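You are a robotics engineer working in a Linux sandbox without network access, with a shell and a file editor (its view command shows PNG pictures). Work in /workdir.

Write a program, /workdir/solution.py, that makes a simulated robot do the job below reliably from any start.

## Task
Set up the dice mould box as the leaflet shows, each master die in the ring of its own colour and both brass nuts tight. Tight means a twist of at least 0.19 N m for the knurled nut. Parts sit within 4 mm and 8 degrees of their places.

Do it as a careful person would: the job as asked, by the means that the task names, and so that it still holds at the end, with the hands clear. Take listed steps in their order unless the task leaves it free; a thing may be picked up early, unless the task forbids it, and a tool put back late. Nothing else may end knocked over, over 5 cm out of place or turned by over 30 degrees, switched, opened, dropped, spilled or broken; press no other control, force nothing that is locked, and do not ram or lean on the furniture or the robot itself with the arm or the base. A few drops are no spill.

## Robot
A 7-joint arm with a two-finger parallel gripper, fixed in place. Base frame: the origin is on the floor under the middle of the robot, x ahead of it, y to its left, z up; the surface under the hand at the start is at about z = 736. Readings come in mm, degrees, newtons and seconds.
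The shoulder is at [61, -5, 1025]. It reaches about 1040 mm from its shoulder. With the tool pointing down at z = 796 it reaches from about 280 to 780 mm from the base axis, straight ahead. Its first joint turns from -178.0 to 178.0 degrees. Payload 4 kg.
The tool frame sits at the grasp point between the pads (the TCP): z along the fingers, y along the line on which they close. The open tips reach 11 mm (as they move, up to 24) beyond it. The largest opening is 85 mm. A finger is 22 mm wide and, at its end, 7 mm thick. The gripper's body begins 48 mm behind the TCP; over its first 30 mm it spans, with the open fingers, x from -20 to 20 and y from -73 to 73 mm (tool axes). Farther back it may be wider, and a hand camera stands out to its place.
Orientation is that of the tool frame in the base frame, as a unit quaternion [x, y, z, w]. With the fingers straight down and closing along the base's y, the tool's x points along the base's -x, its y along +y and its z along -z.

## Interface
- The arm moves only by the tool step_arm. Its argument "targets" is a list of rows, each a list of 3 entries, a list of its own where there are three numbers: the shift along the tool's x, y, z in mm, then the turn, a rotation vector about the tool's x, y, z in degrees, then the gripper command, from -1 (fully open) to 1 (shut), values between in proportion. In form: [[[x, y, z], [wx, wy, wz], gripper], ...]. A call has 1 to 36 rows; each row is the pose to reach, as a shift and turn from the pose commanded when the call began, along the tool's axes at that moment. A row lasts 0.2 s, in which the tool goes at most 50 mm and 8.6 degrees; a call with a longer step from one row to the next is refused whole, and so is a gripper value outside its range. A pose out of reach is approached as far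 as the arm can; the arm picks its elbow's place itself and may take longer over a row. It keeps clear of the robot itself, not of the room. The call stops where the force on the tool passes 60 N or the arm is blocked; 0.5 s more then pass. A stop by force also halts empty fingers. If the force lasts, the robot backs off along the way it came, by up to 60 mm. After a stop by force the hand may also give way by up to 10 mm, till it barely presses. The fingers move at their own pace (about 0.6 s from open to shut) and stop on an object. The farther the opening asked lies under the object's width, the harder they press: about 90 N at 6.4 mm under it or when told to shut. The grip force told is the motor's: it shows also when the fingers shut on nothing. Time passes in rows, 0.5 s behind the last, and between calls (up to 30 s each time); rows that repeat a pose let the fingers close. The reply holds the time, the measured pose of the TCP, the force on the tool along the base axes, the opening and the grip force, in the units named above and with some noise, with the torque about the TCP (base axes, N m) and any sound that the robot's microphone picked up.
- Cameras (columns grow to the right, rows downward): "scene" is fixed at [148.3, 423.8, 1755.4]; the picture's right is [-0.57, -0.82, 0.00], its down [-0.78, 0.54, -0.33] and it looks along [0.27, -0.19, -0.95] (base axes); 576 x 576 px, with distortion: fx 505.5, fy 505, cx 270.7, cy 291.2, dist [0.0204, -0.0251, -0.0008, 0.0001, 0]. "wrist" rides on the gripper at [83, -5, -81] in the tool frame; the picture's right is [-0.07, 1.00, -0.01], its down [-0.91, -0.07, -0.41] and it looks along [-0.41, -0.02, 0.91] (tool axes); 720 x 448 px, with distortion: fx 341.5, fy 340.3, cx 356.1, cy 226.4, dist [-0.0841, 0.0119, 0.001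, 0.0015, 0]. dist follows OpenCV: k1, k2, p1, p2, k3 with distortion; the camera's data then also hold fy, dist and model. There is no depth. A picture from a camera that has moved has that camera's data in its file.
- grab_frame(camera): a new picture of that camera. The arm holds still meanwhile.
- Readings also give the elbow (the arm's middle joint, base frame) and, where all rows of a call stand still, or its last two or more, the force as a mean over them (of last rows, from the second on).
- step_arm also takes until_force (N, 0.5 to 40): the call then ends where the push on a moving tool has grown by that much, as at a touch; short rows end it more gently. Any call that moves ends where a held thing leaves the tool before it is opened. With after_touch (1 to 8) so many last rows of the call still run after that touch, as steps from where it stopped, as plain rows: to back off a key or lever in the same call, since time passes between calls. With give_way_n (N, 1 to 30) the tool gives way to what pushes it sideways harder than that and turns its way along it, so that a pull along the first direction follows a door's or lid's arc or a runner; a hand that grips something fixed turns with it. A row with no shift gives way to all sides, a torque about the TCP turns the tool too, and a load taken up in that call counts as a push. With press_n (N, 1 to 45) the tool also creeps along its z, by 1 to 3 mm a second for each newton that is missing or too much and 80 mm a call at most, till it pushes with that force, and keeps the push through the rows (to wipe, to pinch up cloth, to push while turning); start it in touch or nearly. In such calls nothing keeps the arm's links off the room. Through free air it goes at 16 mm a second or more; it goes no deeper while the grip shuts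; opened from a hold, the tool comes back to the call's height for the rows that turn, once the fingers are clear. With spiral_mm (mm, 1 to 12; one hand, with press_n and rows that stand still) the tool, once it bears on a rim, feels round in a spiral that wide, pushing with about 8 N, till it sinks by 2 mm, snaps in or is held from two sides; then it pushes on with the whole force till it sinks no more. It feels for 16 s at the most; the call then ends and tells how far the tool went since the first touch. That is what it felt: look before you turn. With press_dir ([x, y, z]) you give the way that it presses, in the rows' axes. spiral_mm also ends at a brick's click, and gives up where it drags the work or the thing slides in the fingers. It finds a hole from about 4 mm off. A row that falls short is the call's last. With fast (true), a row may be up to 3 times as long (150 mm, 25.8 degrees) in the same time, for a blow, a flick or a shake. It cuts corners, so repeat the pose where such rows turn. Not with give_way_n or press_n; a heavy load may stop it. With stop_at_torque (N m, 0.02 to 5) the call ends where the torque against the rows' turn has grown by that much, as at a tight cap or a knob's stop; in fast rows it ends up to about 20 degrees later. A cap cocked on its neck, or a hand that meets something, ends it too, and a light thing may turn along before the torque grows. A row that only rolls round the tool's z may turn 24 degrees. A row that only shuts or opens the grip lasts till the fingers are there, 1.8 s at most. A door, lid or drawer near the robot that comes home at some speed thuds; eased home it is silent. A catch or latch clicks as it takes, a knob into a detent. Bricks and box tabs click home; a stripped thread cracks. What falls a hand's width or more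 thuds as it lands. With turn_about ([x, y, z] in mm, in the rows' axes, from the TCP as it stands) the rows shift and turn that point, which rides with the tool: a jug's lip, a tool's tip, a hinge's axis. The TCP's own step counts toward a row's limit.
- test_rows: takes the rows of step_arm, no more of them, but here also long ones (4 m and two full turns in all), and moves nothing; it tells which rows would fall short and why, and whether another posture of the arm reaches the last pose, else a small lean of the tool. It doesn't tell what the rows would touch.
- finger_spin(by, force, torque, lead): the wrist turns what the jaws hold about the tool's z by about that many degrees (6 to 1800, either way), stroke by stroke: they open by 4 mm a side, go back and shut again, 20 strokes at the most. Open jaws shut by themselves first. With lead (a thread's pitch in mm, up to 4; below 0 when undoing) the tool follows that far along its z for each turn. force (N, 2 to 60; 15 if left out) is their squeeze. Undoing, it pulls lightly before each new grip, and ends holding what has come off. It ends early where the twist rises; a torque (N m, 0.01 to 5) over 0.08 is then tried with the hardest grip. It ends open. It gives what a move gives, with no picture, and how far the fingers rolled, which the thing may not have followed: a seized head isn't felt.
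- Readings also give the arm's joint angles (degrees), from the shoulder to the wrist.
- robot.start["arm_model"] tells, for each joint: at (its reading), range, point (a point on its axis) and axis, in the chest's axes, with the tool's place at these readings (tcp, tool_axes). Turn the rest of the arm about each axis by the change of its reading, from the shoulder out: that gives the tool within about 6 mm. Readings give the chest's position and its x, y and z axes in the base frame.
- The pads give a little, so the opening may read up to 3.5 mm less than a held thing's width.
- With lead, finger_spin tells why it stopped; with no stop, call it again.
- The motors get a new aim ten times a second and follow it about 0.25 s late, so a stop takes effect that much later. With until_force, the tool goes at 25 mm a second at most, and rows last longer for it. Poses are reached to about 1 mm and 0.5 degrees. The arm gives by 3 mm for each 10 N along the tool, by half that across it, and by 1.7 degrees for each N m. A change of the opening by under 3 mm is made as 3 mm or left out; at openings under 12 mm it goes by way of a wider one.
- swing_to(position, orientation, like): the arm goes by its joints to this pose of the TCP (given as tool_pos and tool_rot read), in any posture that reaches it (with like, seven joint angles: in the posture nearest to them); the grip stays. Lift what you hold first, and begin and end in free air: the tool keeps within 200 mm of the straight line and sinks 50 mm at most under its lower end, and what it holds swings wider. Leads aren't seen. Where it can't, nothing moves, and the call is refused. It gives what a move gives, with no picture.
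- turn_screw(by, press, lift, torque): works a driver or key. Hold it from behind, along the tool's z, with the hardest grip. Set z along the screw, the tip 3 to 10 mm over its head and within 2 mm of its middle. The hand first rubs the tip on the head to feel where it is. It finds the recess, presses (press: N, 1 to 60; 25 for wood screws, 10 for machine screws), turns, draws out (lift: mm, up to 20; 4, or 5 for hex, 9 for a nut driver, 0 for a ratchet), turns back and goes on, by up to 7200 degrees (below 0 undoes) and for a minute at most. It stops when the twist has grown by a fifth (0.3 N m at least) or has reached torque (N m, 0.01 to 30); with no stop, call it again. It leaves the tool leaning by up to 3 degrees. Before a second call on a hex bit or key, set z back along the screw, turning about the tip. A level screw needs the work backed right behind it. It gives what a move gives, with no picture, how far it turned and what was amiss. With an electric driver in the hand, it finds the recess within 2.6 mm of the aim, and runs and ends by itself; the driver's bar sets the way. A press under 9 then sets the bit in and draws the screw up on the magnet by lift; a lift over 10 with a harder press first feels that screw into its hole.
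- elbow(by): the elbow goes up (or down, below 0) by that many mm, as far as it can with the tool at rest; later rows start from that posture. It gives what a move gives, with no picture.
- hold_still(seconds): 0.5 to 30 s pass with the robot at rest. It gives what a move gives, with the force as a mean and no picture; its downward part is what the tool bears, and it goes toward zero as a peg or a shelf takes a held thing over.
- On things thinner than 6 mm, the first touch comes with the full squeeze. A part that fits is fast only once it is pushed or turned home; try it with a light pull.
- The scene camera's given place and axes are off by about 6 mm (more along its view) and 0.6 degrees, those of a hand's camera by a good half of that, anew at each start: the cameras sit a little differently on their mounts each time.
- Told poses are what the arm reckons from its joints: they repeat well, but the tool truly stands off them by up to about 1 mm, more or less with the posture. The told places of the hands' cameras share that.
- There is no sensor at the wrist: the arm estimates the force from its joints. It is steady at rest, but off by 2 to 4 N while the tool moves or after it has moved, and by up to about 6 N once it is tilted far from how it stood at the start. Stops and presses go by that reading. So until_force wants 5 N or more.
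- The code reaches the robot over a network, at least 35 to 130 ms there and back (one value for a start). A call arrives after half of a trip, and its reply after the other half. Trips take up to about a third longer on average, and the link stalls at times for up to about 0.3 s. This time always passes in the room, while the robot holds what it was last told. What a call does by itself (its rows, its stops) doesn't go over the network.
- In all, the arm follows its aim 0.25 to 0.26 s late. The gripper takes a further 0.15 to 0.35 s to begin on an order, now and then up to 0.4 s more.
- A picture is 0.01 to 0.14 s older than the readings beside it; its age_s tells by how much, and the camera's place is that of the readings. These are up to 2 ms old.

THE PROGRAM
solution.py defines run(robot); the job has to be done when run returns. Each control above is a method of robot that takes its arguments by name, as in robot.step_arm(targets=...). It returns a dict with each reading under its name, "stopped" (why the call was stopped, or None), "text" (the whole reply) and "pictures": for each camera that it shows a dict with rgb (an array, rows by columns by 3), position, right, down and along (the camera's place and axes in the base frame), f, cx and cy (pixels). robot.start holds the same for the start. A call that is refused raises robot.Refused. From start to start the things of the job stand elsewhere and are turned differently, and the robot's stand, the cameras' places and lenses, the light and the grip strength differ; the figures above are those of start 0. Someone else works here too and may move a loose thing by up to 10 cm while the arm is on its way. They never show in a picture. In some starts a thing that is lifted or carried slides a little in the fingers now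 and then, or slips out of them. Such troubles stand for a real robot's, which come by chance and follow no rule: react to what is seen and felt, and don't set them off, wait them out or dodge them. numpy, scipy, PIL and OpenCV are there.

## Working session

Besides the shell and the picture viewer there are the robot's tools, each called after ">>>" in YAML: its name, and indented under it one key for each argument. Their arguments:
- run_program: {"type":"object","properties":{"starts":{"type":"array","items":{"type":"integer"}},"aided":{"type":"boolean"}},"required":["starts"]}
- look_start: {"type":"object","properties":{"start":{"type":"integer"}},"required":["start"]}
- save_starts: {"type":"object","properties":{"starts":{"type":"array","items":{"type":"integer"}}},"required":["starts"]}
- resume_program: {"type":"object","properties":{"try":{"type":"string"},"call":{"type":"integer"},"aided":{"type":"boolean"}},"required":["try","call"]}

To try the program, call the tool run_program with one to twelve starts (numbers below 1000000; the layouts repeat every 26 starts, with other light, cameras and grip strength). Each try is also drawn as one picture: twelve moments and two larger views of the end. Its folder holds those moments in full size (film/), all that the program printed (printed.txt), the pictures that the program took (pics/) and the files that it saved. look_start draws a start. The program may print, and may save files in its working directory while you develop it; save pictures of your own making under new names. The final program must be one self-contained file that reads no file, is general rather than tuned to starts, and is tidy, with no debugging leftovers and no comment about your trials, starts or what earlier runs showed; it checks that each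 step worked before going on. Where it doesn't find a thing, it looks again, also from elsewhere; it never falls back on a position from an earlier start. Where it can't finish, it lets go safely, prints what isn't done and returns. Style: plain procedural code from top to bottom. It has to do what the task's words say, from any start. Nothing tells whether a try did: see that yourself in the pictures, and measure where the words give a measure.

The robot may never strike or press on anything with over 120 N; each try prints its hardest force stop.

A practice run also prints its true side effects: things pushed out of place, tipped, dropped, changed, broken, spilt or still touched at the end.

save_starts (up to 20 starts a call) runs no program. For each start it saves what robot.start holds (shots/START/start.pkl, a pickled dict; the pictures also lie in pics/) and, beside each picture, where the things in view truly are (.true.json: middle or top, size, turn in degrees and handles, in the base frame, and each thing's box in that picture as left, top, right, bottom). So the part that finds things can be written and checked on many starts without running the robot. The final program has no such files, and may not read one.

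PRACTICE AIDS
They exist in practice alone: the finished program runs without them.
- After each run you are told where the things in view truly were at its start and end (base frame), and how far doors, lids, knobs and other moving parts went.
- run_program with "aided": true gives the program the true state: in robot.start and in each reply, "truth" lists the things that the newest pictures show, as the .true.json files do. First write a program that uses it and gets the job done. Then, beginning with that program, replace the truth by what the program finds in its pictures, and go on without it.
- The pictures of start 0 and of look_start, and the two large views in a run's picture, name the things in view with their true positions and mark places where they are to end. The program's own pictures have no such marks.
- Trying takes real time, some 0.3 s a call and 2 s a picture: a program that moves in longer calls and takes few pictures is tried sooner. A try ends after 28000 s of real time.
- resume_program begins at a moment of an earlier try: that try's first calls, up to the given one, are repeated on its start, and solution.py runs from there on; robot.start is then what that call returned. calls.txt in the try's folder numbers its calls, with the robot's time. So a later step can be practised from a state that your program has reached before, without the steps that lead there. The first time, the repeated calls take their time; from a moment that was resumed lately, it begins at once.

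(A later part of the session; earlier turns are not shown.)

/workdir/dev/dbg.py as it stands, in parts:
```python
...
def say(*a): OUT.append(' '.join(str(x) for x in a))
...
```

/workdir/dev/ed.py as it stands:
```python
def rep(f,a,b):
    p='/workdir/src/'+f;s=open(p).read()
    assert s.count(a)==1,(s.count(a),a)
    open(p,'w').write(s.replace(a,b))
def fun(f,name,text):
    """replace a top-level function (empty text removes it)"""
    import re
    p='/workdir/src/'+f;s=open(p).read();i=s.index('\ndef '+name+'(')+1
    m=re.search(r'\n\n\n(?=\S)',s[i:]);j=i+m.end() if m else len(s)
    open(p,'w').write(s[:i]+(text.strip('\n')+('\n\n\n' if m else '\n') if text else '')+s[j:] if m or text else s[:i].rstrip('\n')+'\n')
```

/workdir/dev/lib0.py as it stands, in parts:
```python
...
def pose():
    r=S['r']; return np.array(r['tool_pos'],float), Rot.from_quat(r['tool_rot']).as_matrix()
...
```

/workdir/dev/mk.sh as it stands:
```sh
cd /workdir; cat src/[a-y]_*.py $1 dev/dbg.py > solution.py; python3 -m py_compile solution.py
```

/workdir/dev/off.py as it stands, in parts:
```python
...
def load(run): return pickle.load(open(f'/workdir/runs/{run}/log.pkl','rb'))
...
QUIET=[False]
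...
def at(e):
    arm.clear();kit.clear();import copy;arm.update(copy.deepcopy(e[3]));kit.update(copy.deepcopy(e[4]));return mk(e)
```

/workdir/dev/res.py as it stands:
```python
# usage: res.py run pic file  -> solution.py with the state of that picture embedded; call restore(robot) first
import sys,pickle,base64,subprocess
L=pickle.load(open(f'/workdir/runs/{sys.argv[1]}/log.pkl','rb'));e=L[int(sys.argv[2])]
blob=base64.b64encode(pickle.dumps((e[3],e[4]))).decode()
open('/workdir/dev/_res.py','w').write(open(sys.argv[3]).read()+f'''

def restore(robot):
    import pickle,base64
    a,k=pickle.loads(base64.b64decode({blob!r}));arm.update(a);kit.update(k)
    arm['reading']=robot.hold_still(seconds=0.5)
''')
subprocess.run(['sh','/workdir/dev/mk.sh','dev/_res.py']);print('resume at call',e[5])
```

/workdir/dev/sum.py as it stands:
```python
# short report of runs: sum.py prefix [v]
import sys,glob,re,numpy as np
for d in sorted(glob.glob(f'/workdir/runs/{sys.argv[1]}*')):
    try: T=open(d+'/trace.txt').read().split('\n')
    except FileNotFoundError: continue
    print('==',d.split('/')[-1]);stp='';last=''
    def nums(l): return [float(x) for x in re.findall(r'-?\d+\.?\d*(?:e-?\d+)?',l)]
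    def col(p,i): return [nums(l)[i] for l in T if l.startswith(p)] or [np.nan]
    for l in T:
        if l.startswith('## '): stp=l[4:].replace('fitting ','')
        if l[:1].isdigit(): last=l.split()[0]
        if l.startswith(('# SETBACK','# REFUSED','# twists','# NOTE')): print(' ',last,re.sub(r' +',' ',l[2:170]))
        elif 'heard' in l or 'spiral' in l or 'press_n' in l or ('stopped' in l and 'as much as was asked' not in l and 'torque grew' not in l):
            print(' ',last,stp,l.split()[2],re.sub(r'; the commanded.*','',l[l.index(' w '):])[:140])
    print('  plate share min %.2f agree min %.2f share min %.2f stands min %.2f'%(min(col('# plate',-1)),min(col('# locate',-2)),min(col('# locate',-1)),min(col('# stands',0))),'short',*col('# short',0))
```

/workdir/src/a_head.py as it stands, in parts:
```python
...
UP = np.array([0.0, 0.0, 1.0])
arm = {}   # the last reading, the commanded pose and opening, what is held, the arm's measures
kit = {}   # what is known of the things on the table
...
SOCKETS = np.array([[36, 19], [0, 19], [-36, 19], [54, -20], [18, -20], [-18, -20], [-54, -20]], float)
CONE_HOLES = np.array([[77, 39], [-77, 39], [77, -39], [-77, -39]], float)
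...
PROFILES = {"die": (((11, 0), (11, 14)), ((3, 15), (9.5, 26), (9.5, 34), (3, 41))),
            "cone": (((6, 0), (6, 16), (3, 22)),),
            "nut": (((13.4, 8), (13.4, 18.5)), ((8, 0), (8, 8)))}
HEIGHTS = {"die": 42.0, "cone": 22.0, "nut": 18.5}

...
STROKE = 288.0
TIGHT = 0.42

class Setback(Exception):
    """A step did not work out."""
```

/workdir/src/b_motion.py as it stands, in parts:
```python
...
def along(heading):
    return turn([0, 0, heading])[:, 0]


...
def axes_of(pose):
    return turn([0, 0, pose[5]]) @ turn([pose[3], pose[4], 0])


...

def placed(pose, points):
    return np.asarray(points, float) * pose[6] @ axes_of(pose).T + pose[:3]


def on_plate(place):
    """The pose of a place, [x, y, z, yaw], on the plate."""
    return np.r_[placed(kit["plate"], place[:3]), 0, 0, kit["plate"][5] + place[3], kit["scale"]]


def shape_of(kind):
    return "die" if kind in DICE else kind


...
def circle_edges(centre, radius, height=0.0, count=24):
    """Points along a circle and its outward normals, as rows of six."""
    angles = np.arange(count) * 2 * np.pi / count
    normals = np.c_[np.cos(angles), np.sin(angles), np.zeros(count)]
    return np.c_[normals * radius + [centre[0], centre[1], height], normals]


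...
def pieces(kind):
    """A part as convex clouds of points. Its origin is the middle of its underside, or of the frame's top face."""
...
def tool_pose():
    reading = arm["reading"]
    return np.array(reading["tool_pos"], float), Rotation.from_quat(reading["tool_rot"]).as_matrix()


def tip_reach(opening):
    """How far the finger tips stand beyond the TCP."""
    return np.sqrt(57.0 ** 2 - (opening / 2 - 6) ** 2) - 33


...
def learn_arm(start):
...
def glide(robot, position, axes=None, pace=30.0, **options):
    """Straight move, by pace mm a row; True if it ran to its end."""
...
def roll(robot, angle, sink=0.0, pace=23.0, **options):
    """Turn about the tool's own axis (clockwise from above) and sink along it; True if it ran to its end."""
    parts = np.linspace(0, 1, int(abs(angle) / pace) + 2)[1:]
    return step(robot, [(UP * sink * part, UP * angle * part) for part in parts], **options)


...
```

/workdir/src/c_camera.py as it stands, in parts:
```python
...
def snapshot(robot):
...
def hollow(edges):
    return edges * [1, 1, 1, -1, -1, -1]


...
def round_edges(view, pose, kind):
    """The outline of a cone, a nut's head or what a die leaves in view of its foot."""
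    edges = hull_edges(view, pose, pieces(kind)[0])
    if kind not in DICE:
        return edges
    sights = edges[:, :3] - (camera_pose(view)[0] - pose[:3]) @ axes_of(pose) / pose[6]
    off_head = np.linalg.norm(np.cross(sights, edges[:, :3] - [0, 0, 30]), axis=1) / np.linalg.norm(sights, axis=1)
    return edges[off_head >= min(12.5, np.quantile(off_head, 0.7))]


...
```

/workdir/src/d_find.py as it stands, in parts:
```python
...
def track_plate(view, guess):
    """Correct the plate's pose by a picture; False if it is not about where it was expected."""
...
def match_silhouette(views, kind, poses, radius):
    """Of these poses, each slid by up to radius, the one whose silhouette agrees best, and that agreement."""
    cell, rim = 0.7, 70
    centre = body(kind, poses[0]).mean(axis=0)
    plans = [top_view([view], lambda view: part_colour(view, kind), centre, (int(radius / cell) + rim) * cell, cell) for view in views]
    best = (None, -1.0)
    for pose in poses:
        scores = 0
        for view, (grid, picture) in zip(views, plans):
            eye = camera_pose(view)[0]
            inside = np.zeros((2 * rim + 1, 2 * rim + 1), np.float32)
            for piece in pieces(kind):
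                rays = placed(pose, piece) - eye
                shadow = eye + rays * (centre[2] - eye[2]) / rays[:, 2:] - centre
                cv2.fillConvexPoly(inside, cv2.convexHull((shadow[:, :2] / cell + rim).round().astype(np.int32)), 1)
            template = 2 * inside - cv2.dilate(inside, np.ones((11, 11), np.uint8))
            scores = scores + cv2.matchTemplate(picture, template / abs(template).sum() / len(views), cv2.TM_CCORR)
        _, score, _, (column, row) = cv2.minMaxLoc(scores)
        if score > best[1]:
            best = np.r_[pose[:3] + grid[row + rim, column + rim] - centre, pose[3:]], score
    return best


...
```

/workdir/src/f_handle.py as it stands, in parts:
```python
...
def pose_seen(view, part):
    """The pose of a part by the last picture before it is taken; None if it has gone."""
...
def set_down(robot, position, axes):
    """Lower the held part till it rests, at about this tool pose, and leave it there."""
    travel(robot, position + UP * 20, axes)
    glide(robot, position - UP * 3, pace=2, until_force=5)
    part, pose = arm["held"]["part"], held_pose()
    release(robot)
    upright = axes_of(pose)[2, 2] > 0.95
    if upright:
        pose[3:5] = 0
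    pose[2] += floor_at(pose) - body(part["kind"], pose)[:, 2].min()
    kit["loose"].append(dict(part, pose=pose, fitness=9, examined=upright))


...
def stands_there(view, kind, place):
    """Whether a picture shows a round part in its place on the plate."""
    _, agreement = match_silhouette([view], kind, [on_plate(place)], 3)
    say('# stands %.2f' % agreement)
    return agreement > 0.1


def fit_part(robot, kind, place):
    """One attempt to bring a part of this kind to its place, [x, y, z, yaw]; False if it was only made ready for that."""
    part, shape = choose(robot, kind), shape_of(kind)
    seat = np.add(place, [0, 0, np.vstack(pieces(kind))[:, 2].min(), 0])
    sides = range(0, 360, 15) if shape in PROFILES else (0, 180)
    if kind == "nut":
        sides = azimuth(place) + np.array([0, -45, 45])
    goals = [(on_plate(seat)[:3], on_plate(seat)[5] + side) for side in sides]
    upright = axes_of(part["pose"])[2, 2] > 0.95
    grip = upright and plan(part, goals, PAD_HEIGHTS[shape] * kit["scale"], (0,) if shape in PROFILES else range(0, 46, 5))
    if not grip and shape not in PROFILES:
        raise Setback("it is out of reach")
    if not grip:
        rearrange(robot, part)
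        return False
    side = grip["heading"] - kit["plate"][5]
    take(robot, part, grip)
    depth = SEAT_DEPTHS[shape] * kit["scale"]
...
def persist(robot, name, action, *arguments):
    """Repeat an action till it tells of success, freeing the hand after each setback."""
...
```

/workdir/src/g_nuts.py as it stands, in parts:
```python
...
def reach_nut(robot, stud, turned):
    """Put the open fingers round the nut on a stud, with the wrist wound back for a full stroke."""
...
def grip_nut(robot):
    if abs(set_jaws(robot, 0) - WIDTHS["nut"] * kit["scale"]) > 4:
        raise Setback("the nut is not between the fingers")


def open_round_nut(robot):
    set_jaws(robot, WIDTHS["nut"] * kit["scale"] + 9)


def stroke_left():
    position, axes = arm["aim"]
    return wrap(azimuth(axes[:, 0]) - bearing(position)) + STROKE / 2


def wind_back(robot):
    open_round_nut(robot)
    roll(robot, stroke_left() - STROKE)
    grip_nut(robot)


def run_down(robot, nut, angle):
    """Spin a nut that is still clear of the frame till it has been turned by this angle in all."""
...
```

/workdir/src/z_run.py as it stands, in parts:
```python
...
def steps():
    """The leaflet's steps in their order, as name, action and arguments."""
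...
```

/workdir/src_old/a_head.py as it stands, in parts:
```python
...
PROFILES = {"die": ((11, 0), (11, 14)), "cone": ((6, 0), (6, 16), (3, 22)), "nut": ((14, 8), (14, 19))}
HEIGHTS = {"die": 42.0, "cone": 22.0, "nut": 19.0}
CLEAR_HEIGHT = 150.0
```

View /workdir/m1.png

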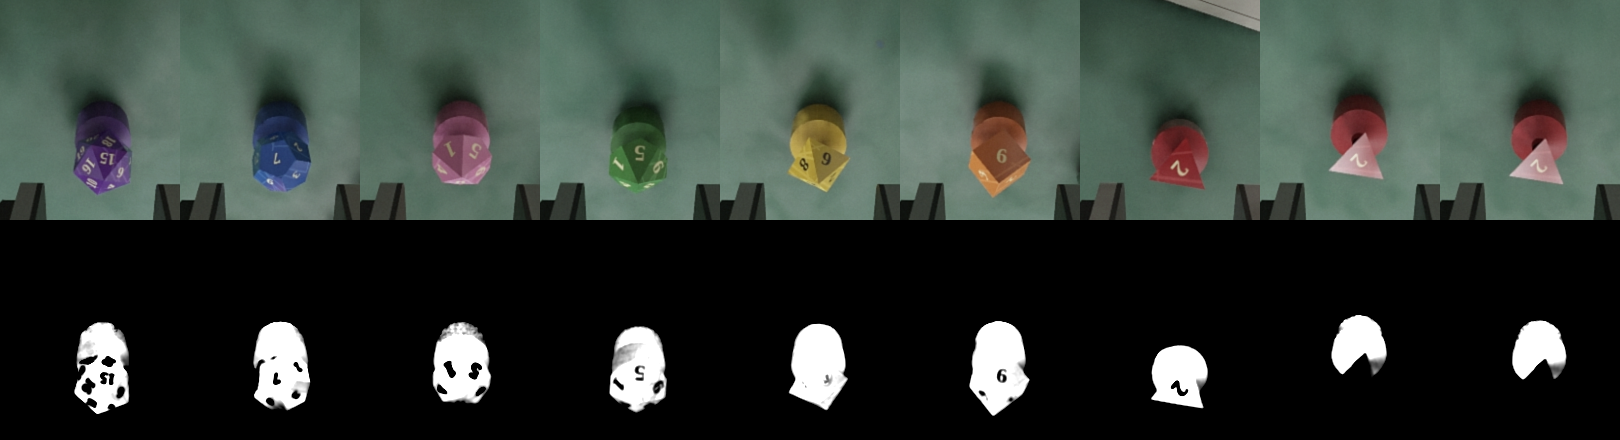

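```bash
cd /workdir && awk '/## +fitting the purple/,/## +fitting the pink/' runs/018_start3/trace.txt | sed 's/ F / F/; s/ T .* w / w /' | cut -c1-230
```

```text
##  fitting the purple die 63.9
# plan purple 21 3.1 0 [584.4 110.4 752.8] 368.5 [22.68  0.    0.  ]
31 step_ take/set_jaws/roll  t 65.8 p 710.0 124.5 1046.7 h 10.2 25.3 0.1 F0.5 -0.6 -0.6 w 33.1 0.0
32 swing take  t 69.2 p 328.3 112.4 886.0 h 22.6 0.1 0.2 F-0.7 -0.5 1.5 w 33.6 0.1
33 step_ take  t 70.4 p 328.1 112.4 822.1 h 22.6 -0.0 0.2 F0.5 -0.4 1.1 w 33.1 0.0
34 PIC 15 take
# locate purple [327.9  110.81 740.52   0.     0.     0.  ] moved [-0.77 -1.4 ] fit [ 0.63 -0.  ] agree 0.63 share 0.92
35 step_ take  t 71.3 p 327.7 110.8 808.2 h 22.5 0.1 0.2 F-0.3 -0.8 -0.4 w 33.6 0.1
36 step_ take {'until_force': 9} t 73.5 p 327.5 110.4 772.5 h 22.6 0.1 0.2 F-1.4 0.2 1.5 w 33.6 0.2
37 step_ take/set_jaws/roll  t 74.9 p 328.0 110.6 772.5 h 22.6 0.1 0.2 F-1.3 -0.3 1.2 w 22.1 55.1
38 PIC 16 take
39 step_ take  t 76.2 p 327.3 110.6 792.8 h 22.6 0.1 0.2 F-0.8 -0.4 0.9 w 22.1 54.7
40 step_   t 77.7 p 327.8 110.2 886.4 h 22.6 0.1 0.2 F-0.4 -1.7 -0.7 w 22.1 54.8
41 swing   t 80.6 p 584.2 110.4 884.8 h 8.6 -0.1 0.3 F-0.8 -1.0 -0.4 w 22.1 54.8
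42 step_   t 81.5 p 584.6 110.6 853.9 h 8.6 -0.0 0.2 F-0.7 -1.2 0.7 w 22.1 55.1
43 step_  {'until_force': 9} t 84.1 p 584.0 110.2 806.2 h 8.6 -0.1 0.2 F-0.1 -0.5 -0.2 w 22.1 54.9
44 PIC 17 
# hold [ 0.01 -0.1   1.33] 0.83
# plate [-0.26 -0.06  0.24  0.03] 0.96
45 step_   t 85.0 p 584.2 110.3 802.7 h 8.6 -0.0 0.2 F0.2 -0.6 -0.1 w 22.1 54.6
46 step_ push_home {'until_force': 7} t 86.2 p 584.6 110.2 795.1 h 8.6 -0.1 0.2 F0.7 -0.8 0.3 w 22.1 54.8
47 step_ push_home {'until_force': 7} t 88.8 p 583.9 110.2 789.1 h 8.6 -0.1 0.2 F0.4 -1.1 -0.5 w 22.1 54.8 stopped in row 10: the force on the tool changed by as much as was asked; the commanded pose now lies on the row's line, as
# short 4.3 [-0.34 -0.16]
48 step_ push_home {'press_n': 16, 'spiral_mm': 3} t 99.2 p 581.9 109.4 784.7 h 8.8 1.5 -0.5 F-0.3 0.4 0.6 w 22.1 54.5 the tool went since the first touch: [-1.9, -0.6, 0.2] stopped in row 6: it sank and bears again, or is held fr
49 step_ release/set_jaws/roll  t 100.4 p 581.9 109.4 784.7 h 8.8 1.5 -0.5 F-0.3 0.5 0.6 w 28.8 0.1
50 step_ release  t 101.7 p 582.1 109.3 840.0 h 8.8 1.6 -0.4 F-0.7 -2.0 0.8 w 28.8 0.1
51 PIC 18 
# plate [-0.39 -0.02 -0.11 -0.14] 0.98
# stands 0.56
##  fitting the blue die 101.7
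# plan blue 15 3.8 0 [578.4 146.7 752.8] 428.3 [33.51  0.    0.  ]
52 step_ take/set_jaws/roll  t 102.9 p 582.1 109.3 839.6 h 8.8 1.5 -0.5 F-0.8 -1.9 0.7 w 33.6 0.5
53 step_ take  t 103.9 p 582.5 109.5 886.0 h 8.8 1.6 -0.4 F-0.6 -1.1 1.5 w 33.6 0.4
54 swing take  t 105.6 p 552.9 326.9 885.0 h 33.6 -0.0 0.1 F-0.3 -1.3 -0.2 w 33.6 0.1
55 step_ take  t 106.8 p 553.0 326.3 821.8 h 33.5 0.0 0.0 F0.6 -0.7 0.7 w 33.6 0.0
56 PIC 19 take
# locate blue [552.39 325.49 740.53   0.     0.     0.  ] moved [-0.8 -1. ] fit [-0.1  0.4] agree 0.77 share 0.93
57 step_ take  t 107.8 p 553.3 325.5 808.8 h 33.5 0.1 0.0 F0.7 -1.2 0.6 w 33.6 0.0
58 step_ take {'until_force': 9} t 110.0 p 552.2 325.0 772.0 h 33.5 0.1 0.0 F-0.2 0.0 0.3 w 33.6 0.0
59 step_ take/set_jaws/roll  t 111.1 p 552.2 325.0 772.4 h 33.5 0.1 0.0 F-0.2 0.0 0.4 w 22.3 54.3
60 PIC 20 take
61 step_ take  t 112.4 p 552.7 325.1 792.7 h 33.5 0.1 0.0 F-0.3 -1.0 0.5 w 22.3 54.2
62 step_   t 114.5 p 552.5 325.5 884.7 h 33.5 0.1 0.0 F0.7 -0.3 0.4 w 22.3 53.7
63 swing   t 118.7 p 578.6 146.4 884.9 h 68.2 0.1 0.2 F-1.0 -0.2 0.4 w 22.3 54.1
64 step_   t 119.7 p 578.2 146.1 854.8 h 68.2 0.1 0.2 F-0.1 -1.8 1.6 w 22.3 53.9
65 step_  {'until_force': 9} t 122.3 p 578.1 146.3 806.7 h 68.2 -0.1 0.1 F-0.3 -0.3 0.3 w 22.3 53.8
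66 PIC 21 
# hold [ 0.03 -0.01  0.52] 0.83
# plate [ 0.29 -0.07  0.16  0.  ] 0.99
67 step_   t 123.3 p 578.3 146.5 802.5 h 68.2 0.1 0.2 F-0.8 0.0 1.1 w 22.3 54.5
68 step_ push_home {'until_force': 7} t 124.5 p 578.7 146.3 794.5 h 68.2 -0.1 0.1 F1.0 -0.2 1.2 w 22.3 54.7
69 step_ push_home {'until_force': 7} t 126.7 p 578.6 146.4 789.8 h 68.2 0.1 0.2 F0.0 -0.5 2.0 w 22.3 54.6 stopped in row 8: the force on the tool changed by as much as was asked; the commanded pose now lies on the row's line, as 
# short 5.1 [0.08 0.15]
70 step_ push_home {'press_n': 16, 'spiral_mm': 3} t 131.0 p 577.6 145.5 784.5 h 68.4 -0.0 -0.6 F-0.8 -0.7 1.3 w 22.3 54.5 the tool went since the first touch: [-0.9, -0.7, -5.2] stopped in row 6: it sank and bears again, or is he
71 step_ release/set_jaws/roll  t 132.2 p 577.5 145.6 784.5 h 68.4 -0.0 -0.6 F-0.9 -0.2 1.1 w 29.7 0.3
72 step_ release  t 133.4 p 578.4 145.6 839.6 h 68.4 0.1 -0.5 F-0.9 -0.8 1.4 w 29.7 0.9
73 PIC 22 
# plate [-0.07 -0.19  0.17 -0.  ] 0.97
# stands 0.67
##  fitting the pink die 133.4
```

```bash
cd /workdir/dev && cat > e1.py <<'E'
from ed import *
rep('a_head.py','"nut": (((13.4, 8), (13.4, 18.5)), ((8, 0), (8, 8)))}','"nut": (((13.8, 8), (13.8, 19)), ((8, 0), (8, 8)))}')
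rep('a_head.py','"cone": 22.0, "nut": 18.5}','"cone": 22.0, "nut": 19.0}')
rep('c_camera.py','''    """The outline of a cone, a nut's head or what a die leaves in view of its foot."""
''','''    """The outline of a cone, a nut's head or top face, or what a die leaves in view of its foot."""
    if kind == "nut" and upright(pose):
        radius, height = PROFILES["nut"][0][1]
        return np.vstack([circle_edges((0, 0), radius, height, 48), hollow(circle_edges((0, 0), 3.1, height))])
''')
rep('b_motion.py','''def placed(pose''','''def upright(pose):
    return axes_of(pose)[2, 2] > 0.95


def placed(pose''')
rep('d_find.py','''            inside = np.zeros((2 * rim + 1, 2 * rim + 1), np.float32)
            for piece in pieces(kind):''','''            inside = np.zeros((2 * rim + 1, 2 * rim + 1), np.float32)
            for piece, weight in zip(pieces(kind), (1.0, 0.4)):''')
rep('d_find.py','''.round().astype(np.int32)), 1)
            template = 2 * inside - cv2.dilate(inside, np.ones((11, 11), np.uint8))''','''.round().astype(np.int32)), weight)
            template = np.where(inside > 0, inside, -cv2.dilate(inside, np.ones((11, 11), np.uint8)))''')
rep('f_handle.py','''    upright = axes_of(pose)[2, 2] > 0.95
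    if upright:
        pose[3:5] = 0''','''    if upright(pose):
        pose[3:5] = 0''')
rep('f_handle.py','examined=upright))','examined=upright(pose)))')
rep('f_handle.py','''    upright = axes_of(part["pose"])[2, 2] > 0.95
    grip = upright and''','''    grip = upright(part["pose"]) and''')
E
python3 e1.py; cat > t6.py <<'E'
from off import *
L=load('018_start3')
for i,e in enumerate(L[:96]):
    if e[0].endswith('take') and not e[3]['held']:
        v=at(e);P,R=tool_pose();p=min(kit['loose'],key=lambda p:np.linalg.norm(p['pose'][:3]-P-80*R[:,2]))
        if shape_of(p['kind']) in PROFILES: print(i,end=' ');pose_seen(v,p)
    elif e[0]=='' and not e[3]['held']:
        v=at(e);f=kit['fitted'][-1]
        if shape_of(f['kind']) in PROFILES:
            QUIET[0]=True;track_plate(v,kit['plate']);QUIET[0]=False
            others=[[*h,-6,0] for h in (CONE_HOLES if f['kind']=='cone' else SOCKETS) if all(np.linalg.norm(h-g['place'][:2])>1 for g in kit['fitted'])]
            print('   stands %.2f'%match_silhouette([v],f['kind'],[on_plate(f['place'])],3)[1],np.array([match_silhouette([v],f['kind'],[on_plate(o)],3)[1] for o in others]))
E
python3 t6.py
```

```text
15 # locate purple [327.9  110.81 740.52   0.     0.     0.  ] moved [-0.77 -1.4 ] fit [ 0.63 -0.  ] agree 0.68 share 0.92
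   stands 0.58 [-0.12 -0.13 -0.04  0.01 -0.17 -0.18]
19 # locate blue [552.39 325.49 740.53   0.     0.     0.  ] moved [-0.81 -1.  ] fit [0.59 0.4 ] agree 0.80 share 0.93
   stands 0.65 [-0.01 -0.19  0.2  -0.11 -0.11]
23 # locate pink [691.79 288.69 740.54   0.     0.     0.  ] moved [-0.36 -0.87] fit [1.04 0.53] agree 0.70 share 1.00
   stands 0.67 [-0.23 -0.19  0.2  -0.11]
27 # locate green [473.52 517.65 740.51   0.     0.     0.  ] moved [-2.35 -1.87] fit [-0.25  0.23] agree 0.72 share 1.00
   stands 0.49 [-0.14 -0.15 -0.18]
31 # locate yellow [362.27 393.59 740.51   0.     0.     0.  ] moved [-0.86 -1.06] fit [-0.16  0.34] agree 0.81 share 0.90
   stands 0.61 [0.02 0.2 ]
35 # locate orange [470.33 305.76 740.52   0.     0.     0.  ] moved [-1.13 -0.41] fit [0.27 0.29] agree 0.82 share 0.89
   stands 0.58 [-0.]
39 # locate red [765.47 353.41 740.55   0.     0.     0.  ] moved [-1.03 -1.1 ] fit [-0.33 -0.4 ] agree 0.75 share 0.53
41 # locate red [597.4  398.57 740.52   0.     0.     9.77] moved [2.25 1.68] fit [0.85 0.98] agree 0.56 share 0.88
46 # locate red [597.43 398.65 740.85   0.     0.     0.  ] moved [-0.52 -0.57] fit [0.18 0.13] agree 0.56 share 0.89
   stands 0.53 []
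50 # locate cone [397.69 481.79 740.44   0.     0.     0.  ] moved [-0.91 -0.58] fit [-0.91 -1.28] agree 0.76 share 0.93
   stands 0.67 [0.21 0.24 0.12]
54 # locate cone [656.05 444.77 740.46   0.     0.     0.  ] moved [-0.68 -0.01] fit [-1.38 -0.71] agree 0.77 share 0.77
56 # locate cone [584.45 416.92 740.44   0.     0.     1.62] moved [-0.01  0.02] fit [-1.41 -1.38] agree 0.76 share 0.84
   stands 0.74 [0.04 0.27]
60 # locate cone [628.63 333.39 740.44   0.     0.     0.  ] moved [-0.99 -0.25] fit [-1.69 -0.95] agree 0.77 share 0.84
   stands 0.60 [0.02]
64 # locate cone [393.   258.7  740.44   0.     0.     0.  ] moved [-1.11 -2.24] fit [-1.81 -1.54] agree 0.77 share 0.80
   stands 0.53 []
88 # locate nut [695.58 472.49 740.5    0.     0.     0.  ] moved [0.91 1.47] fit [0.21 0.07] agree 0.87 share 0.97
90 # locate nut [586.01 417.8  740.55   0.     0.     1.95] moved [1.07 0.59] fit [-0.33 -0.11] agree 0.68 share 0.94
95 # locate nut [586.03 418.26 740.84   0.     0.     0.  ] moved [0.25 0.68] fit [-0.45 -0.02] agree 0.65 share 0.93
```

```bash
cd /workdir/dev && python3 - <<'E'
from ed import *
rep('f_handle.py','return agreement > 0.1','return agreement > 0.35')
E
cat > gen.sh <<'E'
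# gen.sh run pic : resume the whole job from that picture
cd /workdir; sed -e 's/^    learn_arm(robot.start)$/    restore(robot);A,K=dict(arm),dict(kit)/' -e '/^    scene = /d;/^    table = /d;/^    middle = /d;/^    kit.clear/d;/^    kit.update(table/d' -e '0,/^        persist(robot, \*to_do\[0\])/{/^        persist(robot, \*to_do\[0\])/d}' -e 's/to_do = steps()/to_do = steps()[len(kit["fitted"]):]/' src/z_run.py > dev/_gen.py
python3 dev/res.py $1 $2 dev/_gen.py
E
sh gen.sh 018_start3 87; tail -22 _gen.py
```

```text
resume at call 418
    return [(f"fitting the {kind} die" if kind in DICE else f"fitting a {kind}", fit_part, kind, place) for kind, place in places] + [
        ("running the first nut down", work_nut, first, 5 * STROKE, False),
        ("running the second nut down", work_nut, second, 6 * STROKE, True, first),
        ("tightening the first nut", work_nut, first, 6 * STROKE, True),
        ("tightening the second nut", work_nut, second, 0, True),
        ("checking the first nut", work_nut, first, 0, True)]


def run(robot):
    restore(robot);A,K=dict(arm),dict(kit)
    to_do = [("finding the kit", survey)]
    try:
        say('# kit', kit['plate'], arm['mount_error'], kit['rings'], *['\n#  %s %s %.2f' % (p['kind'], p['pose'][:2], p['fitness']) for p in kit['loose']])
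        to_do = steps()[len(kit["fitted"]):]
        while to_do:
            say('## ', to_do[0][0], arm['reading']['clock'])
            persist(robot, *to_do[0])
            to_do.pop(0)
        look_at(robot, kit["plate"][:3], 330)
        print("The mould box is set up and both nuts are tight.")
    except Setback as setback:
        print(f"Stopped: {setback}. Not done: " + ", ".join(item[0] for item in to_do))
```

>>> resume_program:
  try: "018_start3"
  call: 418

```text
start 3: the program ran to its end; ended at 1252 s after 305 calls; force stops 0; side effects: none; picture: runs/019_start3/film.png
truly, at the start (base frame, mm): mould plate middle [560.0, 144.0, 783.0], turned -82.0 degrees; four-sided master die middle [769.0, 355.0, 758.0], turned -81.0 degrees; six-sided master die middle [471.0, 306.0, 763.0], turned 34.0 degrees; eight-sided master die middle [363.0, 394.0, 762.0], turned 101.0 degrees; ten-sided master die middle [474.0, 518.0, 761.0], turned -60.0 degrees; percentile master die middle [693.0, 289.0, 761.0], turned -122.0 degrees; twelve-sided master die middle [553.0, 326.0, 762.0], turned 139.0 degrees; twenty-sided master die middle [329.0, 111.0, 762.0], turned 48.0 degrees; register cone middle [393.0, 259.0, 752.0], turned 166.0 degrees; register cone middle [398.0, 482.0, 752.0], turned 154.0 degrees; register cone middle [657.0, 445.0, 752.0], turned -135.0 degrees; register cone middle [629.0, 333.0, 752.0], turned -174.0 degrees; short mould wall middle [552.0, -142.0, 773.0], turned -84.0 degrees; short mould wall middle [595.0, -137.0, 773.0], turned -84.0 degrees; long mould wall middle [637.0, -132.0, 773.0], turned -84.0 degrees; long mould wall middle [680.0, -128.0, 773.0], turned -84.0 degrees
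truly, at the end (base frame, mm): mould plate middle [559.0, 144.0, 783.0], turned -82.0 degrees; four-sided master die middle [532.0, 195.0, 770.0], turned -160.0 degrees; six-sided master die middle [537.0, 159.0, 775.0], turned 96.0 degrees; eight-sided master die middle [542.0, 122.0, 774.0], turned 146.0 degrees; ten-sided master die middle [547.0, 86.0, 773.0], turned -117.0 degrees; percentile master die middle [574.0, 183.0, 773.0], turned -78.0 degrees; twelve-sided master die middle [578.0, 147.0, 774.0], turned 174.0 degrees; twenty-sided master die middle [584.0, 110.0, 775.0], turned 35.0 degrees; register cone middle [509.0, 216.0, 764.0], turned 106.0 degrees; register cone middle [611.0, 72.0, 764.0], turned 107.0 degrees; register cone middle [588.0, 227.0, 764.0], turned -163.0 degrees; register cone middle [532.0, 60.0, 764.0], turned -166.0 degrees; short mould wall middle [573.0, 52.0, 777.0], turned 8.0 degrees; short mould wall middle [546.0, 235.0, 777.0], turned 8.0 degrees; long mould wall middle [612.0, 152.0, 777.0], turned 98.0 degrees; long mould wall middle [507.0, 136.0, 777.0], turned 98.0 degrees
fitting a nut: it is not where it was seen
The mould box is set up and both nuts are tight.
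real 671
```

```bash
cd /workdir && python3 dev/sum.py 019; grep "^#" runs/019_start3/trace.txt | cut -c1-170
```

```text
== 019_start3
  40 SETBACK fitting a nut it is not where it was seen
  179 twists [0.11, 0.03, 0.14, 0.09, 0.11, 0.13, 0.17, 0.13] 2615.3939084994718
  191 twists [0.21, 0.2, 0.22, 0.28, 0.29, 0.26, 0.42, 0.5] 2636.486211395913
  233 twists [0.07, 0.0, -0.06, 0.02, 0.04, 0.12, 0.27, 0.38] 2477.4337530569187
  241 twists [0.22, 0.38, 0.58, 0.56] 2488.049320162075
  263 twists [0.2, 0.0, 0.1, -0.08, 0.0, 0.02, 0.02, -0.19] 2598.0475407005392
  275 twists [0.25, 0.06, 0.28, -0.17, 0.25, 0.09, 0.37, 0.35] 2621.5816695615385
  283 twists [0.56, 0.4, 0.45, 0.64] 2641.394750961341
  299 twists [0.68, 0.91] 2491.389163712533
  plate share min 0.96 agree min -0.14 share min 0.00 stands min 0.10 short 0.4 0.5
# kit [559.59 143.66 758.93   0.     0.01 278.36   1.02] [-0.95  2.15 -5.49 -0.15 -0.01 -0.13] ['purple', 'blue', 'pink', 'green', 'yellow', 'orange', 'red'] 
#  nut [694.67 471.02] 1.84 
#  nut [625.99 523.83] 1.84 
#  cone [582.06 281.25] 1.23 
#  cone [551.42 276.97] 1.21 
#  cone [491.97 268.28] 1.27
##  fitting a nut 680.5
# plan nut 0 inf 
# plan nut 98 2.9 15 [584.3 416.3 740.5] 38.5 [36.59 15.    0.  ]
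# locate nut [695.44 472.7  740.54   0.     0.     0.  ] moved [0.77 1.67] fit [ 0.07 -0.43] agree 0.87 share 0.95
# plan nut 21 2.0 0 [576.5  28.4 820.2] 323.4 [38.46  0.    0.  ]
# locate nut [585.04 416.82 740.54   0.     0.     1.71] moved [0.37 0.21] fit [-0.33 -0.49] agree 0.65 share 0.95
# hold [0.07 0.06 0.6 ] 0.58
# plate [-0.03  0.31  0.2  -0.  ] 0.98
# short 0.4 [ 0.06 -0.1 ]
# plate [-0.02  0.05  0.12  0.01] 0.98
# stands 0.59
##  fitting a nut 735.9
# plan nut 0 inf 
# plan nut 118 2.2 10 [554.3 446.3 740.5] 42.1 [42.79 10.    0.  ]
# locate nut [608.49 506.33 740.53   0.     0.     0.  ] moved [-17.5 -17.5] fit [0. 0.] agree -0.14 share 0.00
# SETBACK fitting a nut it is not where it was seen
# locate nut [678.81 585.62 740.28   0.     0.     0.  ] moved [0.04 0.13] fit [-0.66  0.13] agree 0.88 share 0.96
# plan nut 0 inf 
# plan nut 52 4.1 25 [544.3 456.3 740.5] 43.3 [43.43 25.    0.  ]
# locate nut [678.65 585.35 740.27   0.     0.     0.  ] moved [-0.16 -0.27] fit [-0.16 -0.27] agree 0.92 share 0.97
# plan nut 21 1.7 0 [542.6 259.3 820.3] 413.4 [43.29  0.    0.  ]
# locate nut [545.2  456.46 740.55   0.     0.    -0.29] moved [-0.15 -0.59] fit [-0.15  0.11] agree 0.62 share 0.93
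# hold [ 0.1  -0.04  0.02] 0.68
# plate [ 0.03 -0.62  0.17 -0.03] 0.96
# short 0.5 [-0.2  -0.04]
# plate [-0.01  0.17  0.14  0.04] 0.98
# stands 0.10
# stands 0.90
##  running the first nut down 829.8
# plate [-0.26  0.81 -0.06  0.03] 0.96
##  running the second nut down 903.8
# plate [ 0.3  -1.06 -0.03 -0.03] 1.0
# twists [0.11, 0.03, 0.14, 0.09, 0.11, 0.13, 0.17, 0.13] 2615.3939084994718
# twists [0.21, 0.2, 0.22, 0.28, 0.29, 0.26, 0.42, 0.5] 2636.486211395913
##  tightening the first nut 1081.2
# plate [-0.39  1.31 -0.05 -0.03] 0.99
# twists [0.07, 0.0, -0.06, 0.02, 0.04, 0.12, 0.27, 0.38] 2477.4337530569187
# twists [0.22, 0.38, 0.58, 0.56] 2488.049320162075
##  tightening the second nut 1168.3
# plate [ 0.41 -1.26 -0.01 -0.  ] 0.97
# twists [0.2, 0.0, 0.1, -0.08, 0.0, 0.02, 0.02, -0.19] 2598.0475407005392
# twists [0.25, 0.06, 0.28, -0.17, 0.25, 0.09, 0.37, 0.35] 2621.5816695615385
# twists [0.56, 0.4, 0.45, 0.64] 2641.394750961341
##  checking the first nut 1220.5
# plate [ 0.09  1.32 -0.05 -0.02] 0.99
# twists [0.68, 0.91] 2491.389163712533
```

View /workdir/runs/019_start3/film.png

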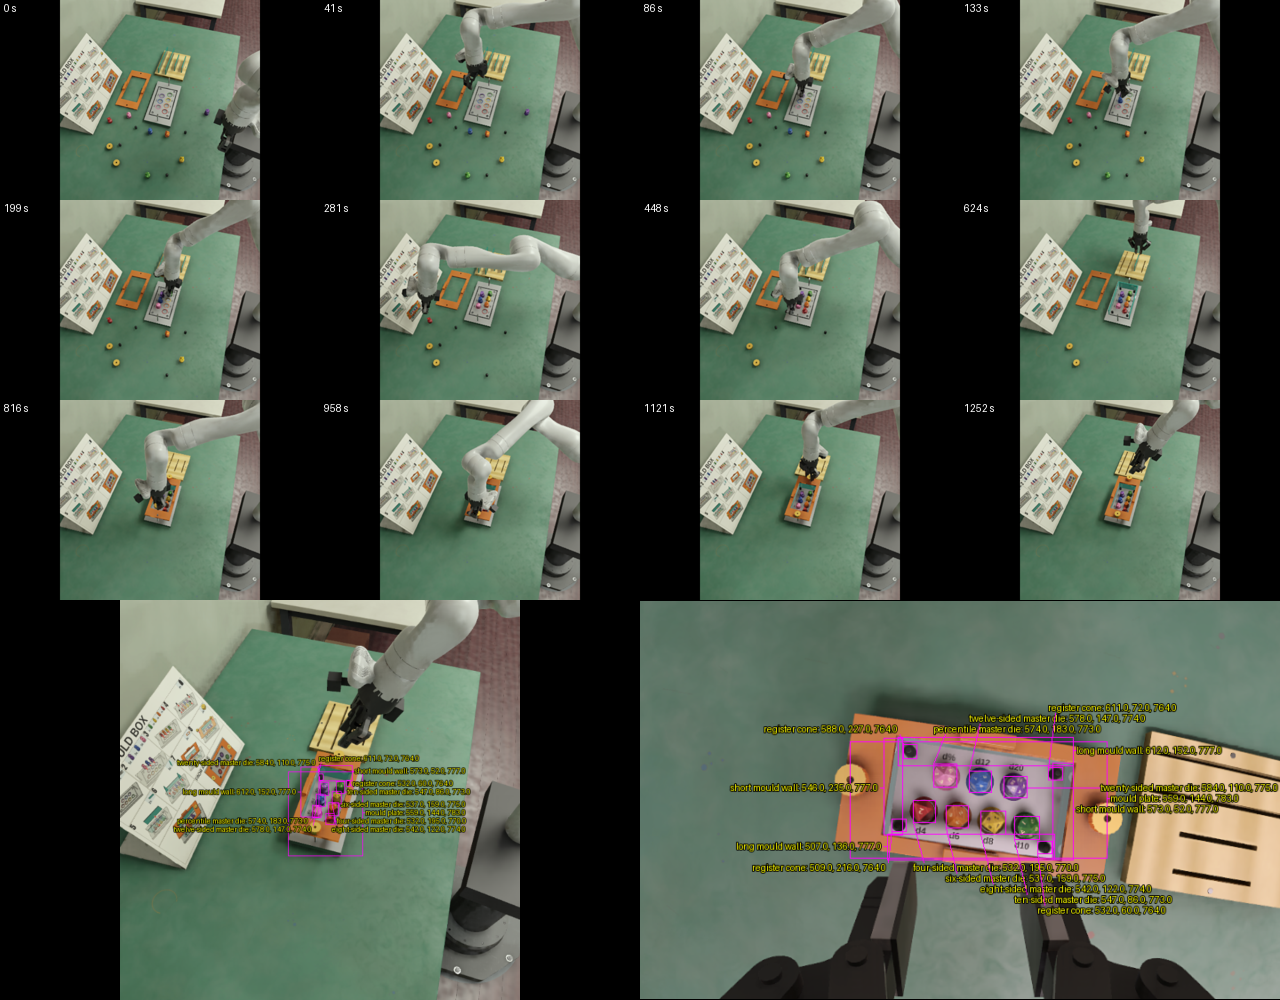

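```bash
cd /workdir && cat > dev/tr.sh <<'E'
# tr.sh run from to : compact trace
awk -v a=$2 -v b=$3 '$1+0>0{n=$1} n>=a&&n<=b' /workdir/runs/$1/trace.txt | sed -E 's/step_ //; s/work_nut\///; s/\/roll//; s/; the commanded.*//; s/stopped in row/STOP/; s/: the force on the tool changed by as much as was asked//; s/ t [0-9.]+ p / p /; s/stop_at_torque/sat/;s/until_force/uf/' | cut -c1-${4:-150}
E
sh dev/tr.sh 019_start3 216 243 | awk '{ $2=substr($2,1,14); print }' | sed -E 's/ p [-0-9.]+ [-0-9.]+ / z /' ; sh dev/tr.sh 019_start3 292 303 | sed -E 's/ p [-0-9.]+ [-0-9.]+ / z /'
```

```text
216 tighten/wind_b z 846.8 h 147.3 0.0 0.1 F -0.9 -2.5 -1.1 T 0.21 -0.04 -0.14 w 26.9 93.9
217 tighten z 846.8 h 147.3 0.0 0.0 F -6.0 -4.4 12.4 T 0.27 0.05 -0.2 w 26.9 93.4
218 tighten {'sat': 0.28} z 845.8 h -120.6 0.2 -0.1 F -4.8 -3.7 12.6 T 0.17 0.22 -0.08 w 26.9 94.0
219 tighten z 845.8 h -120.6 0.3 -0.1 F -1.1 -3.6 1.0 T 0.14 0.1 -0.07 w 26.9 93.3
220 tighten/wind_b z 845.8 h -120.6 0.3 0.0 F -0.7 -1.4 0.4 T 0.15 -0.07 -0.16 w 36.1 0.0
221 tighten/wind_b z 845.9 h 147.2 0.1 0.3 F -1.2 -1.3 -0.3 T 0.17 -0.16 -0.17 w 36.3 0.0
222 tighten/wind_b z 845.8 h 147.1 -0.3 -0.2 F -1.6 -0.8 -0.1 T 0.07 -0.01 -0.16 w 25.5 93.3
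223 tighten z 846.1 h 147.1 -0.4 -0.0 F -4.4 -2.1 12.6 T 0.15 0.13 -0.14 w 25.5 93.5
224 tighten {'sat': 0.28} z 845.1 h -46.3 0.0 -0.3 F -2.5 -3.5 3.0 T 0.73 -0.23 -0.12 w 25.5 93.7 STOP 26: the torque grew by the amount as
225 tighten z 845.1 h -46.2 0.2 -0.2 F -3.3 -1.1 11.9 T -0.32 0.26 0.0 w 25.5 93.7
226 tighten z 845.0 h -48.2 0.3 -0.2 F -4.3 -2.1 11.7 T 0.02 -0.18 0.07 w 25.5 93.8
227 tighten z 844.9 h -50.6 0.3 -0.3 F -5.3 -4.4 15.3 T 0.53 0.42 0.0 w 25.5 93.7
228 tighten z 844.9 h -53.0 0.4 -0.2 F -5.6 -3.5 14.9 T 0.15 0.51 -0.06 w 25.5 93.3
229 tighten z 844.8 h -55.3 0.3 -0.2 F -3.0 -1.5 10.5 T -0.29 0.61 0.02 w 25.5 93.7
230 tighten z 844.7 h -57.8 0.3 -0.2 F -3.2 -1.6 11.2 T -0.09 0.49 0.04 w 25.5 94.0
231 tighten z 844.6 h -60.5 0.2 -0.1 F -5.8 -2.1 9.8 T 0.28 -0.71 0.12 w 25.5 93.7
232 tighten z 844.7 h -62.8 0.2 -0.1 F -4.1 -2.7 14.9 T 0.13 0.62 0.27 w 25.5 93.2
233 tighten z 844.6 h -65.2 0.4 -0.1 F -5.0 -1.9 9.7 T 0.15 -0.54 0.38 w 25.5 93.7
# twists [0.07, 0.0, -0.06, 0.02, 0.04, 0.12, 0.27, 0.38] 2477.4337530569187
234 tighten z 844.5 h -65.2 0.2 -0.1 F -2.1 -3.0 2.6 T 0.64 -0.09 0.11 w 25.5 93.7
235 tighten z 844.5 h -65.2 0.4 -0.1 F -4.9 -3.2 15.3 T 0.39 0.48 0.06 w 25.5 93.9
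236 tighten {'sat': 0.28} z 844.4 h -66.9 0.4 -0.1 F -1.7 -1.8 0.5 T 0.44 -0.66 -0.34 w 25.5 93.8 STOP 2: the torque grew by the amount ask
237 tighten z 844.3 h -66.5 0.4 -0.2 F -2.7 -1.8 11.5 T 0.04 0.37 -0.47 w 25.5 93.7
238 tighten z 844.3 h -67.9 0.5 -0.2 F -2.4 -4.0 13.9 T 0.23 0.8 0.22 w 25.5 94.2
239 tighten z 844.2 h -70.2 0.5 -0.1 F -5.0 -2.9 13.6 T 0.15 -0.37 0.38 w 25.5 93.9
240 tighten z 843.9 h -72.9 0.5 -0.1 F -5.0 -3.8 14.4 T 0.39 0.22 0.58 w 25.5 93.4
241 tighten z 843.8 h -75.0 0.5 -0.1 F -2.2 -2.2 11.5 T -0.01 0.74 0.56 w 25.5 94.1
# twists [0.22, 0.38, 0.58, 0.56] 2488.049320162075
242 tighten z 843.7 h -75.0 0.3 -0.1 F 0.1 -1.9 2.5 T 0.18 0.69 -0.09 w 25.5 93.4
243 open_round_nut z 843.7 h -74.4 0.3 -0.1 F -0.4 -2.2 0.6 T 0.26 -0.02 -0.07 w 36.3 0.1
292 reach_nut  z 871.3 h 147.1 -0.0 0.3 F -1.6 -1.7 2.1 T 0.2 -0.12 -0.06 w 36.3 0.1
293 reach_nut {'uf': 9} z 846.1 h 147.1 -0.0 0.3 F -1.1 -1.4 0.8 T 0.14 -0.15 -0.07 w 36.3 0.2
294 grip_nut/set_jaws  z 846.2 h 147.5 -0.1 0.1 F -0.2 -3.2 1.9 T -0.18 0.27 0.07 w 26.0 93.6
295 tighten  z 846.1 h 147.8 -0.3 -0.0 F -4.9 -4.6 14.5 T 0.07 0.21 0.15 w 26.0 94.2
296 tighten {'sat': 0.28} z 846.1 h 147.0 -0.4 -0.1 F -1.6 -1.9 0.5 T 0.06 -0.53 -0.31 w 25.5 93.5 STOP 2: the torque grew by the amount as
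297 tighten  z 846.0 h 147.5 -0.5 0.0 F -4.4 -2.5 11.8 T -0.22 0.21 -0.34 w 25.5 93.7
298 tighten  z 846.0 h 147.0 -0.6 -0.1 F -6.1 -4.3 14.0 T 0.34 -0.11 0.68 w 25.5 93.3
299 tighten  z 846.0 h 145.2 -0.6 -0.0 F -5.1 -4.8 13.8 T 0.04 0.27 0.91 w 25.5 94.0
# twists [0.68, 0.91] 2491.389163712533
300 tighten  z 845.9 h 145.3 -0.8 -0.1 F -1.6 -2.7 -0.2 T 0.47 -0.6 -0.35 w 25.5 93.9
301 open_round_nut/set_jaws  z 846.0 h 146.0 -0.8 -0.1 F -1.2 -2.1 0.1 T 0.17 -0.17 -0.11 w 36.3 0.1
302 PIC 27 work_nut
303 work_nut  z 901.0 h 146.0 -0.8 -0.1 F -0.5 -1.1 -0.3 T 0.19 -0.05 -0.14 w 36.3 0.1
```

```bash
cd /workdir && ls runs/003_start3 runs/003_start3/pics runs/004_start0/pics | head -40; ls *.png
```

```text
runs/003_start3:
pics

runs/003_start3/pics:
000_scene.json
000_scene.png
000_wrist.json
000_wrist.png

runs/004_start0/pics:
000_scene.json
000_scene.png
000_wrist.json
000_wrist.png
002_wrist.json
002_wrist.png
004_wrist.json
004_wrist.png
007_wrist.json
007_wrist.png
009_wrist.json
009_wrist.png
011_wrist.json
011_wrist.png
013_wrist.json
013_wrist.png
016_wrist.json
016_wrist.png
018_wrist.json
018_wrist.png
020_wrist.json
020_wrist.png
022_wrist.json
022_wrist.png
025_wrist.json
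025_wrist.png
027_wrist.json
027_wrist.png
030_wrist.json
030_wrist.png
m1.png
m2.png
m3.png
```

```bash
cd /workdir/dev && cat > e1.py <<'E'
from ed import *
fun('g_nuts.py','tighten','''
def bears_twist(robot):
    """Turn on in small steps for as long as the nut resists; True once it bears well over the twist that is asked."""
    twists = []
    while stroke_left() > 0 and (len(twists) < 4 or np.mean(twists[-3:]) > 0.12):
        roll(robot, 2.5)
        twists.append(arm["reading"]["torque"][2])
        if sum(twists[-3:]) / 3 > 2.4 * TIGHT or sum(twists[-8:]) / 8 > 1.8 * TIGHT:
            say('# twists OK', twists)
            return True
    say('# twists', twists)
    return False


def tighten(robot, nut):
    """Turn a nut slowly till it is tight, bearing down on it so that the plate does not turn along."""
    tight = False
    while not tight:
        if nut["turned"] > 3600:
            raise Setback("the nut does not come tight")
        if stroke_left() < 50:
            wind_back(robot)
        before = stroke_left()
        roll(robot, 0, 9)
        if not roll(robot, before - 30, before / 360, pace=8, stop_at_torque=0.28):
            roll(robot, 0, 9)
            tight = bears_twist(robot)
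        glide(robot, np.r_[arm["aim"][0][:2], tool_pose()[0][2]])
        nut["turned"] += before - stroke_left()
    say('# NOTE turned', nut["turned"], (tool_pose()[0][2] - tip_reach(arm["reading"]["gripper_width"]) - kit["plate"][2]) / kit["scale"])
''')
fun('g_nuts.py','work_nut','''
def work_nut(robot, nut, tight):
    """Run a nut down till it is just clear of the frame and, if asked, tighten it."""
    reach_nut(robot, nut["stud"], nut["turned"])
    grip_nut(robot)
    run_down(robot, nut, 7 * STROKE)
    if tight:
        tighten(robot, nut)
    open_round_nut(robot)
    snapshot(robot)  #DBG
    glide(robot, arm["aim"][0] + UP * 55, pace=20)
''')
rep('a_head.py','TIGHT = 0.42','TIGHT = 0.19')
rep('z_run.py','''        ("running the first nut down", work_nut, first, 5 * STROKE, False),
        ("running the second nut down", work_nut, second, 6 * STROKE, True, first),
        ("tightening the first nut", work_nut, first, 6 * STROKE, True),
        ("tightening the second nut", work_nut, second, 0, True),
        ("checking the first nut", work_nut, first, 0, True)]''','''        ("running the first nut down", work_nut, first, False),
        ("tightening the second nut", work_nut, second, True),
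        ("tightening the first nut", work_nut, first, True)]''')
E
python3 e1.py; cd ..; sh dev/mk.sh src/z_run.py; nproc; free -g | head -2; df -h /workdir | tail -1; du -sh runs/018_start3
```

```text
2
               total        used        free      shared  buff/cache   available
Mem:               3           0           3           0           0           3
/dev/vda        252G  2.3G   79G   3% /
180M	runs/018_start3
```

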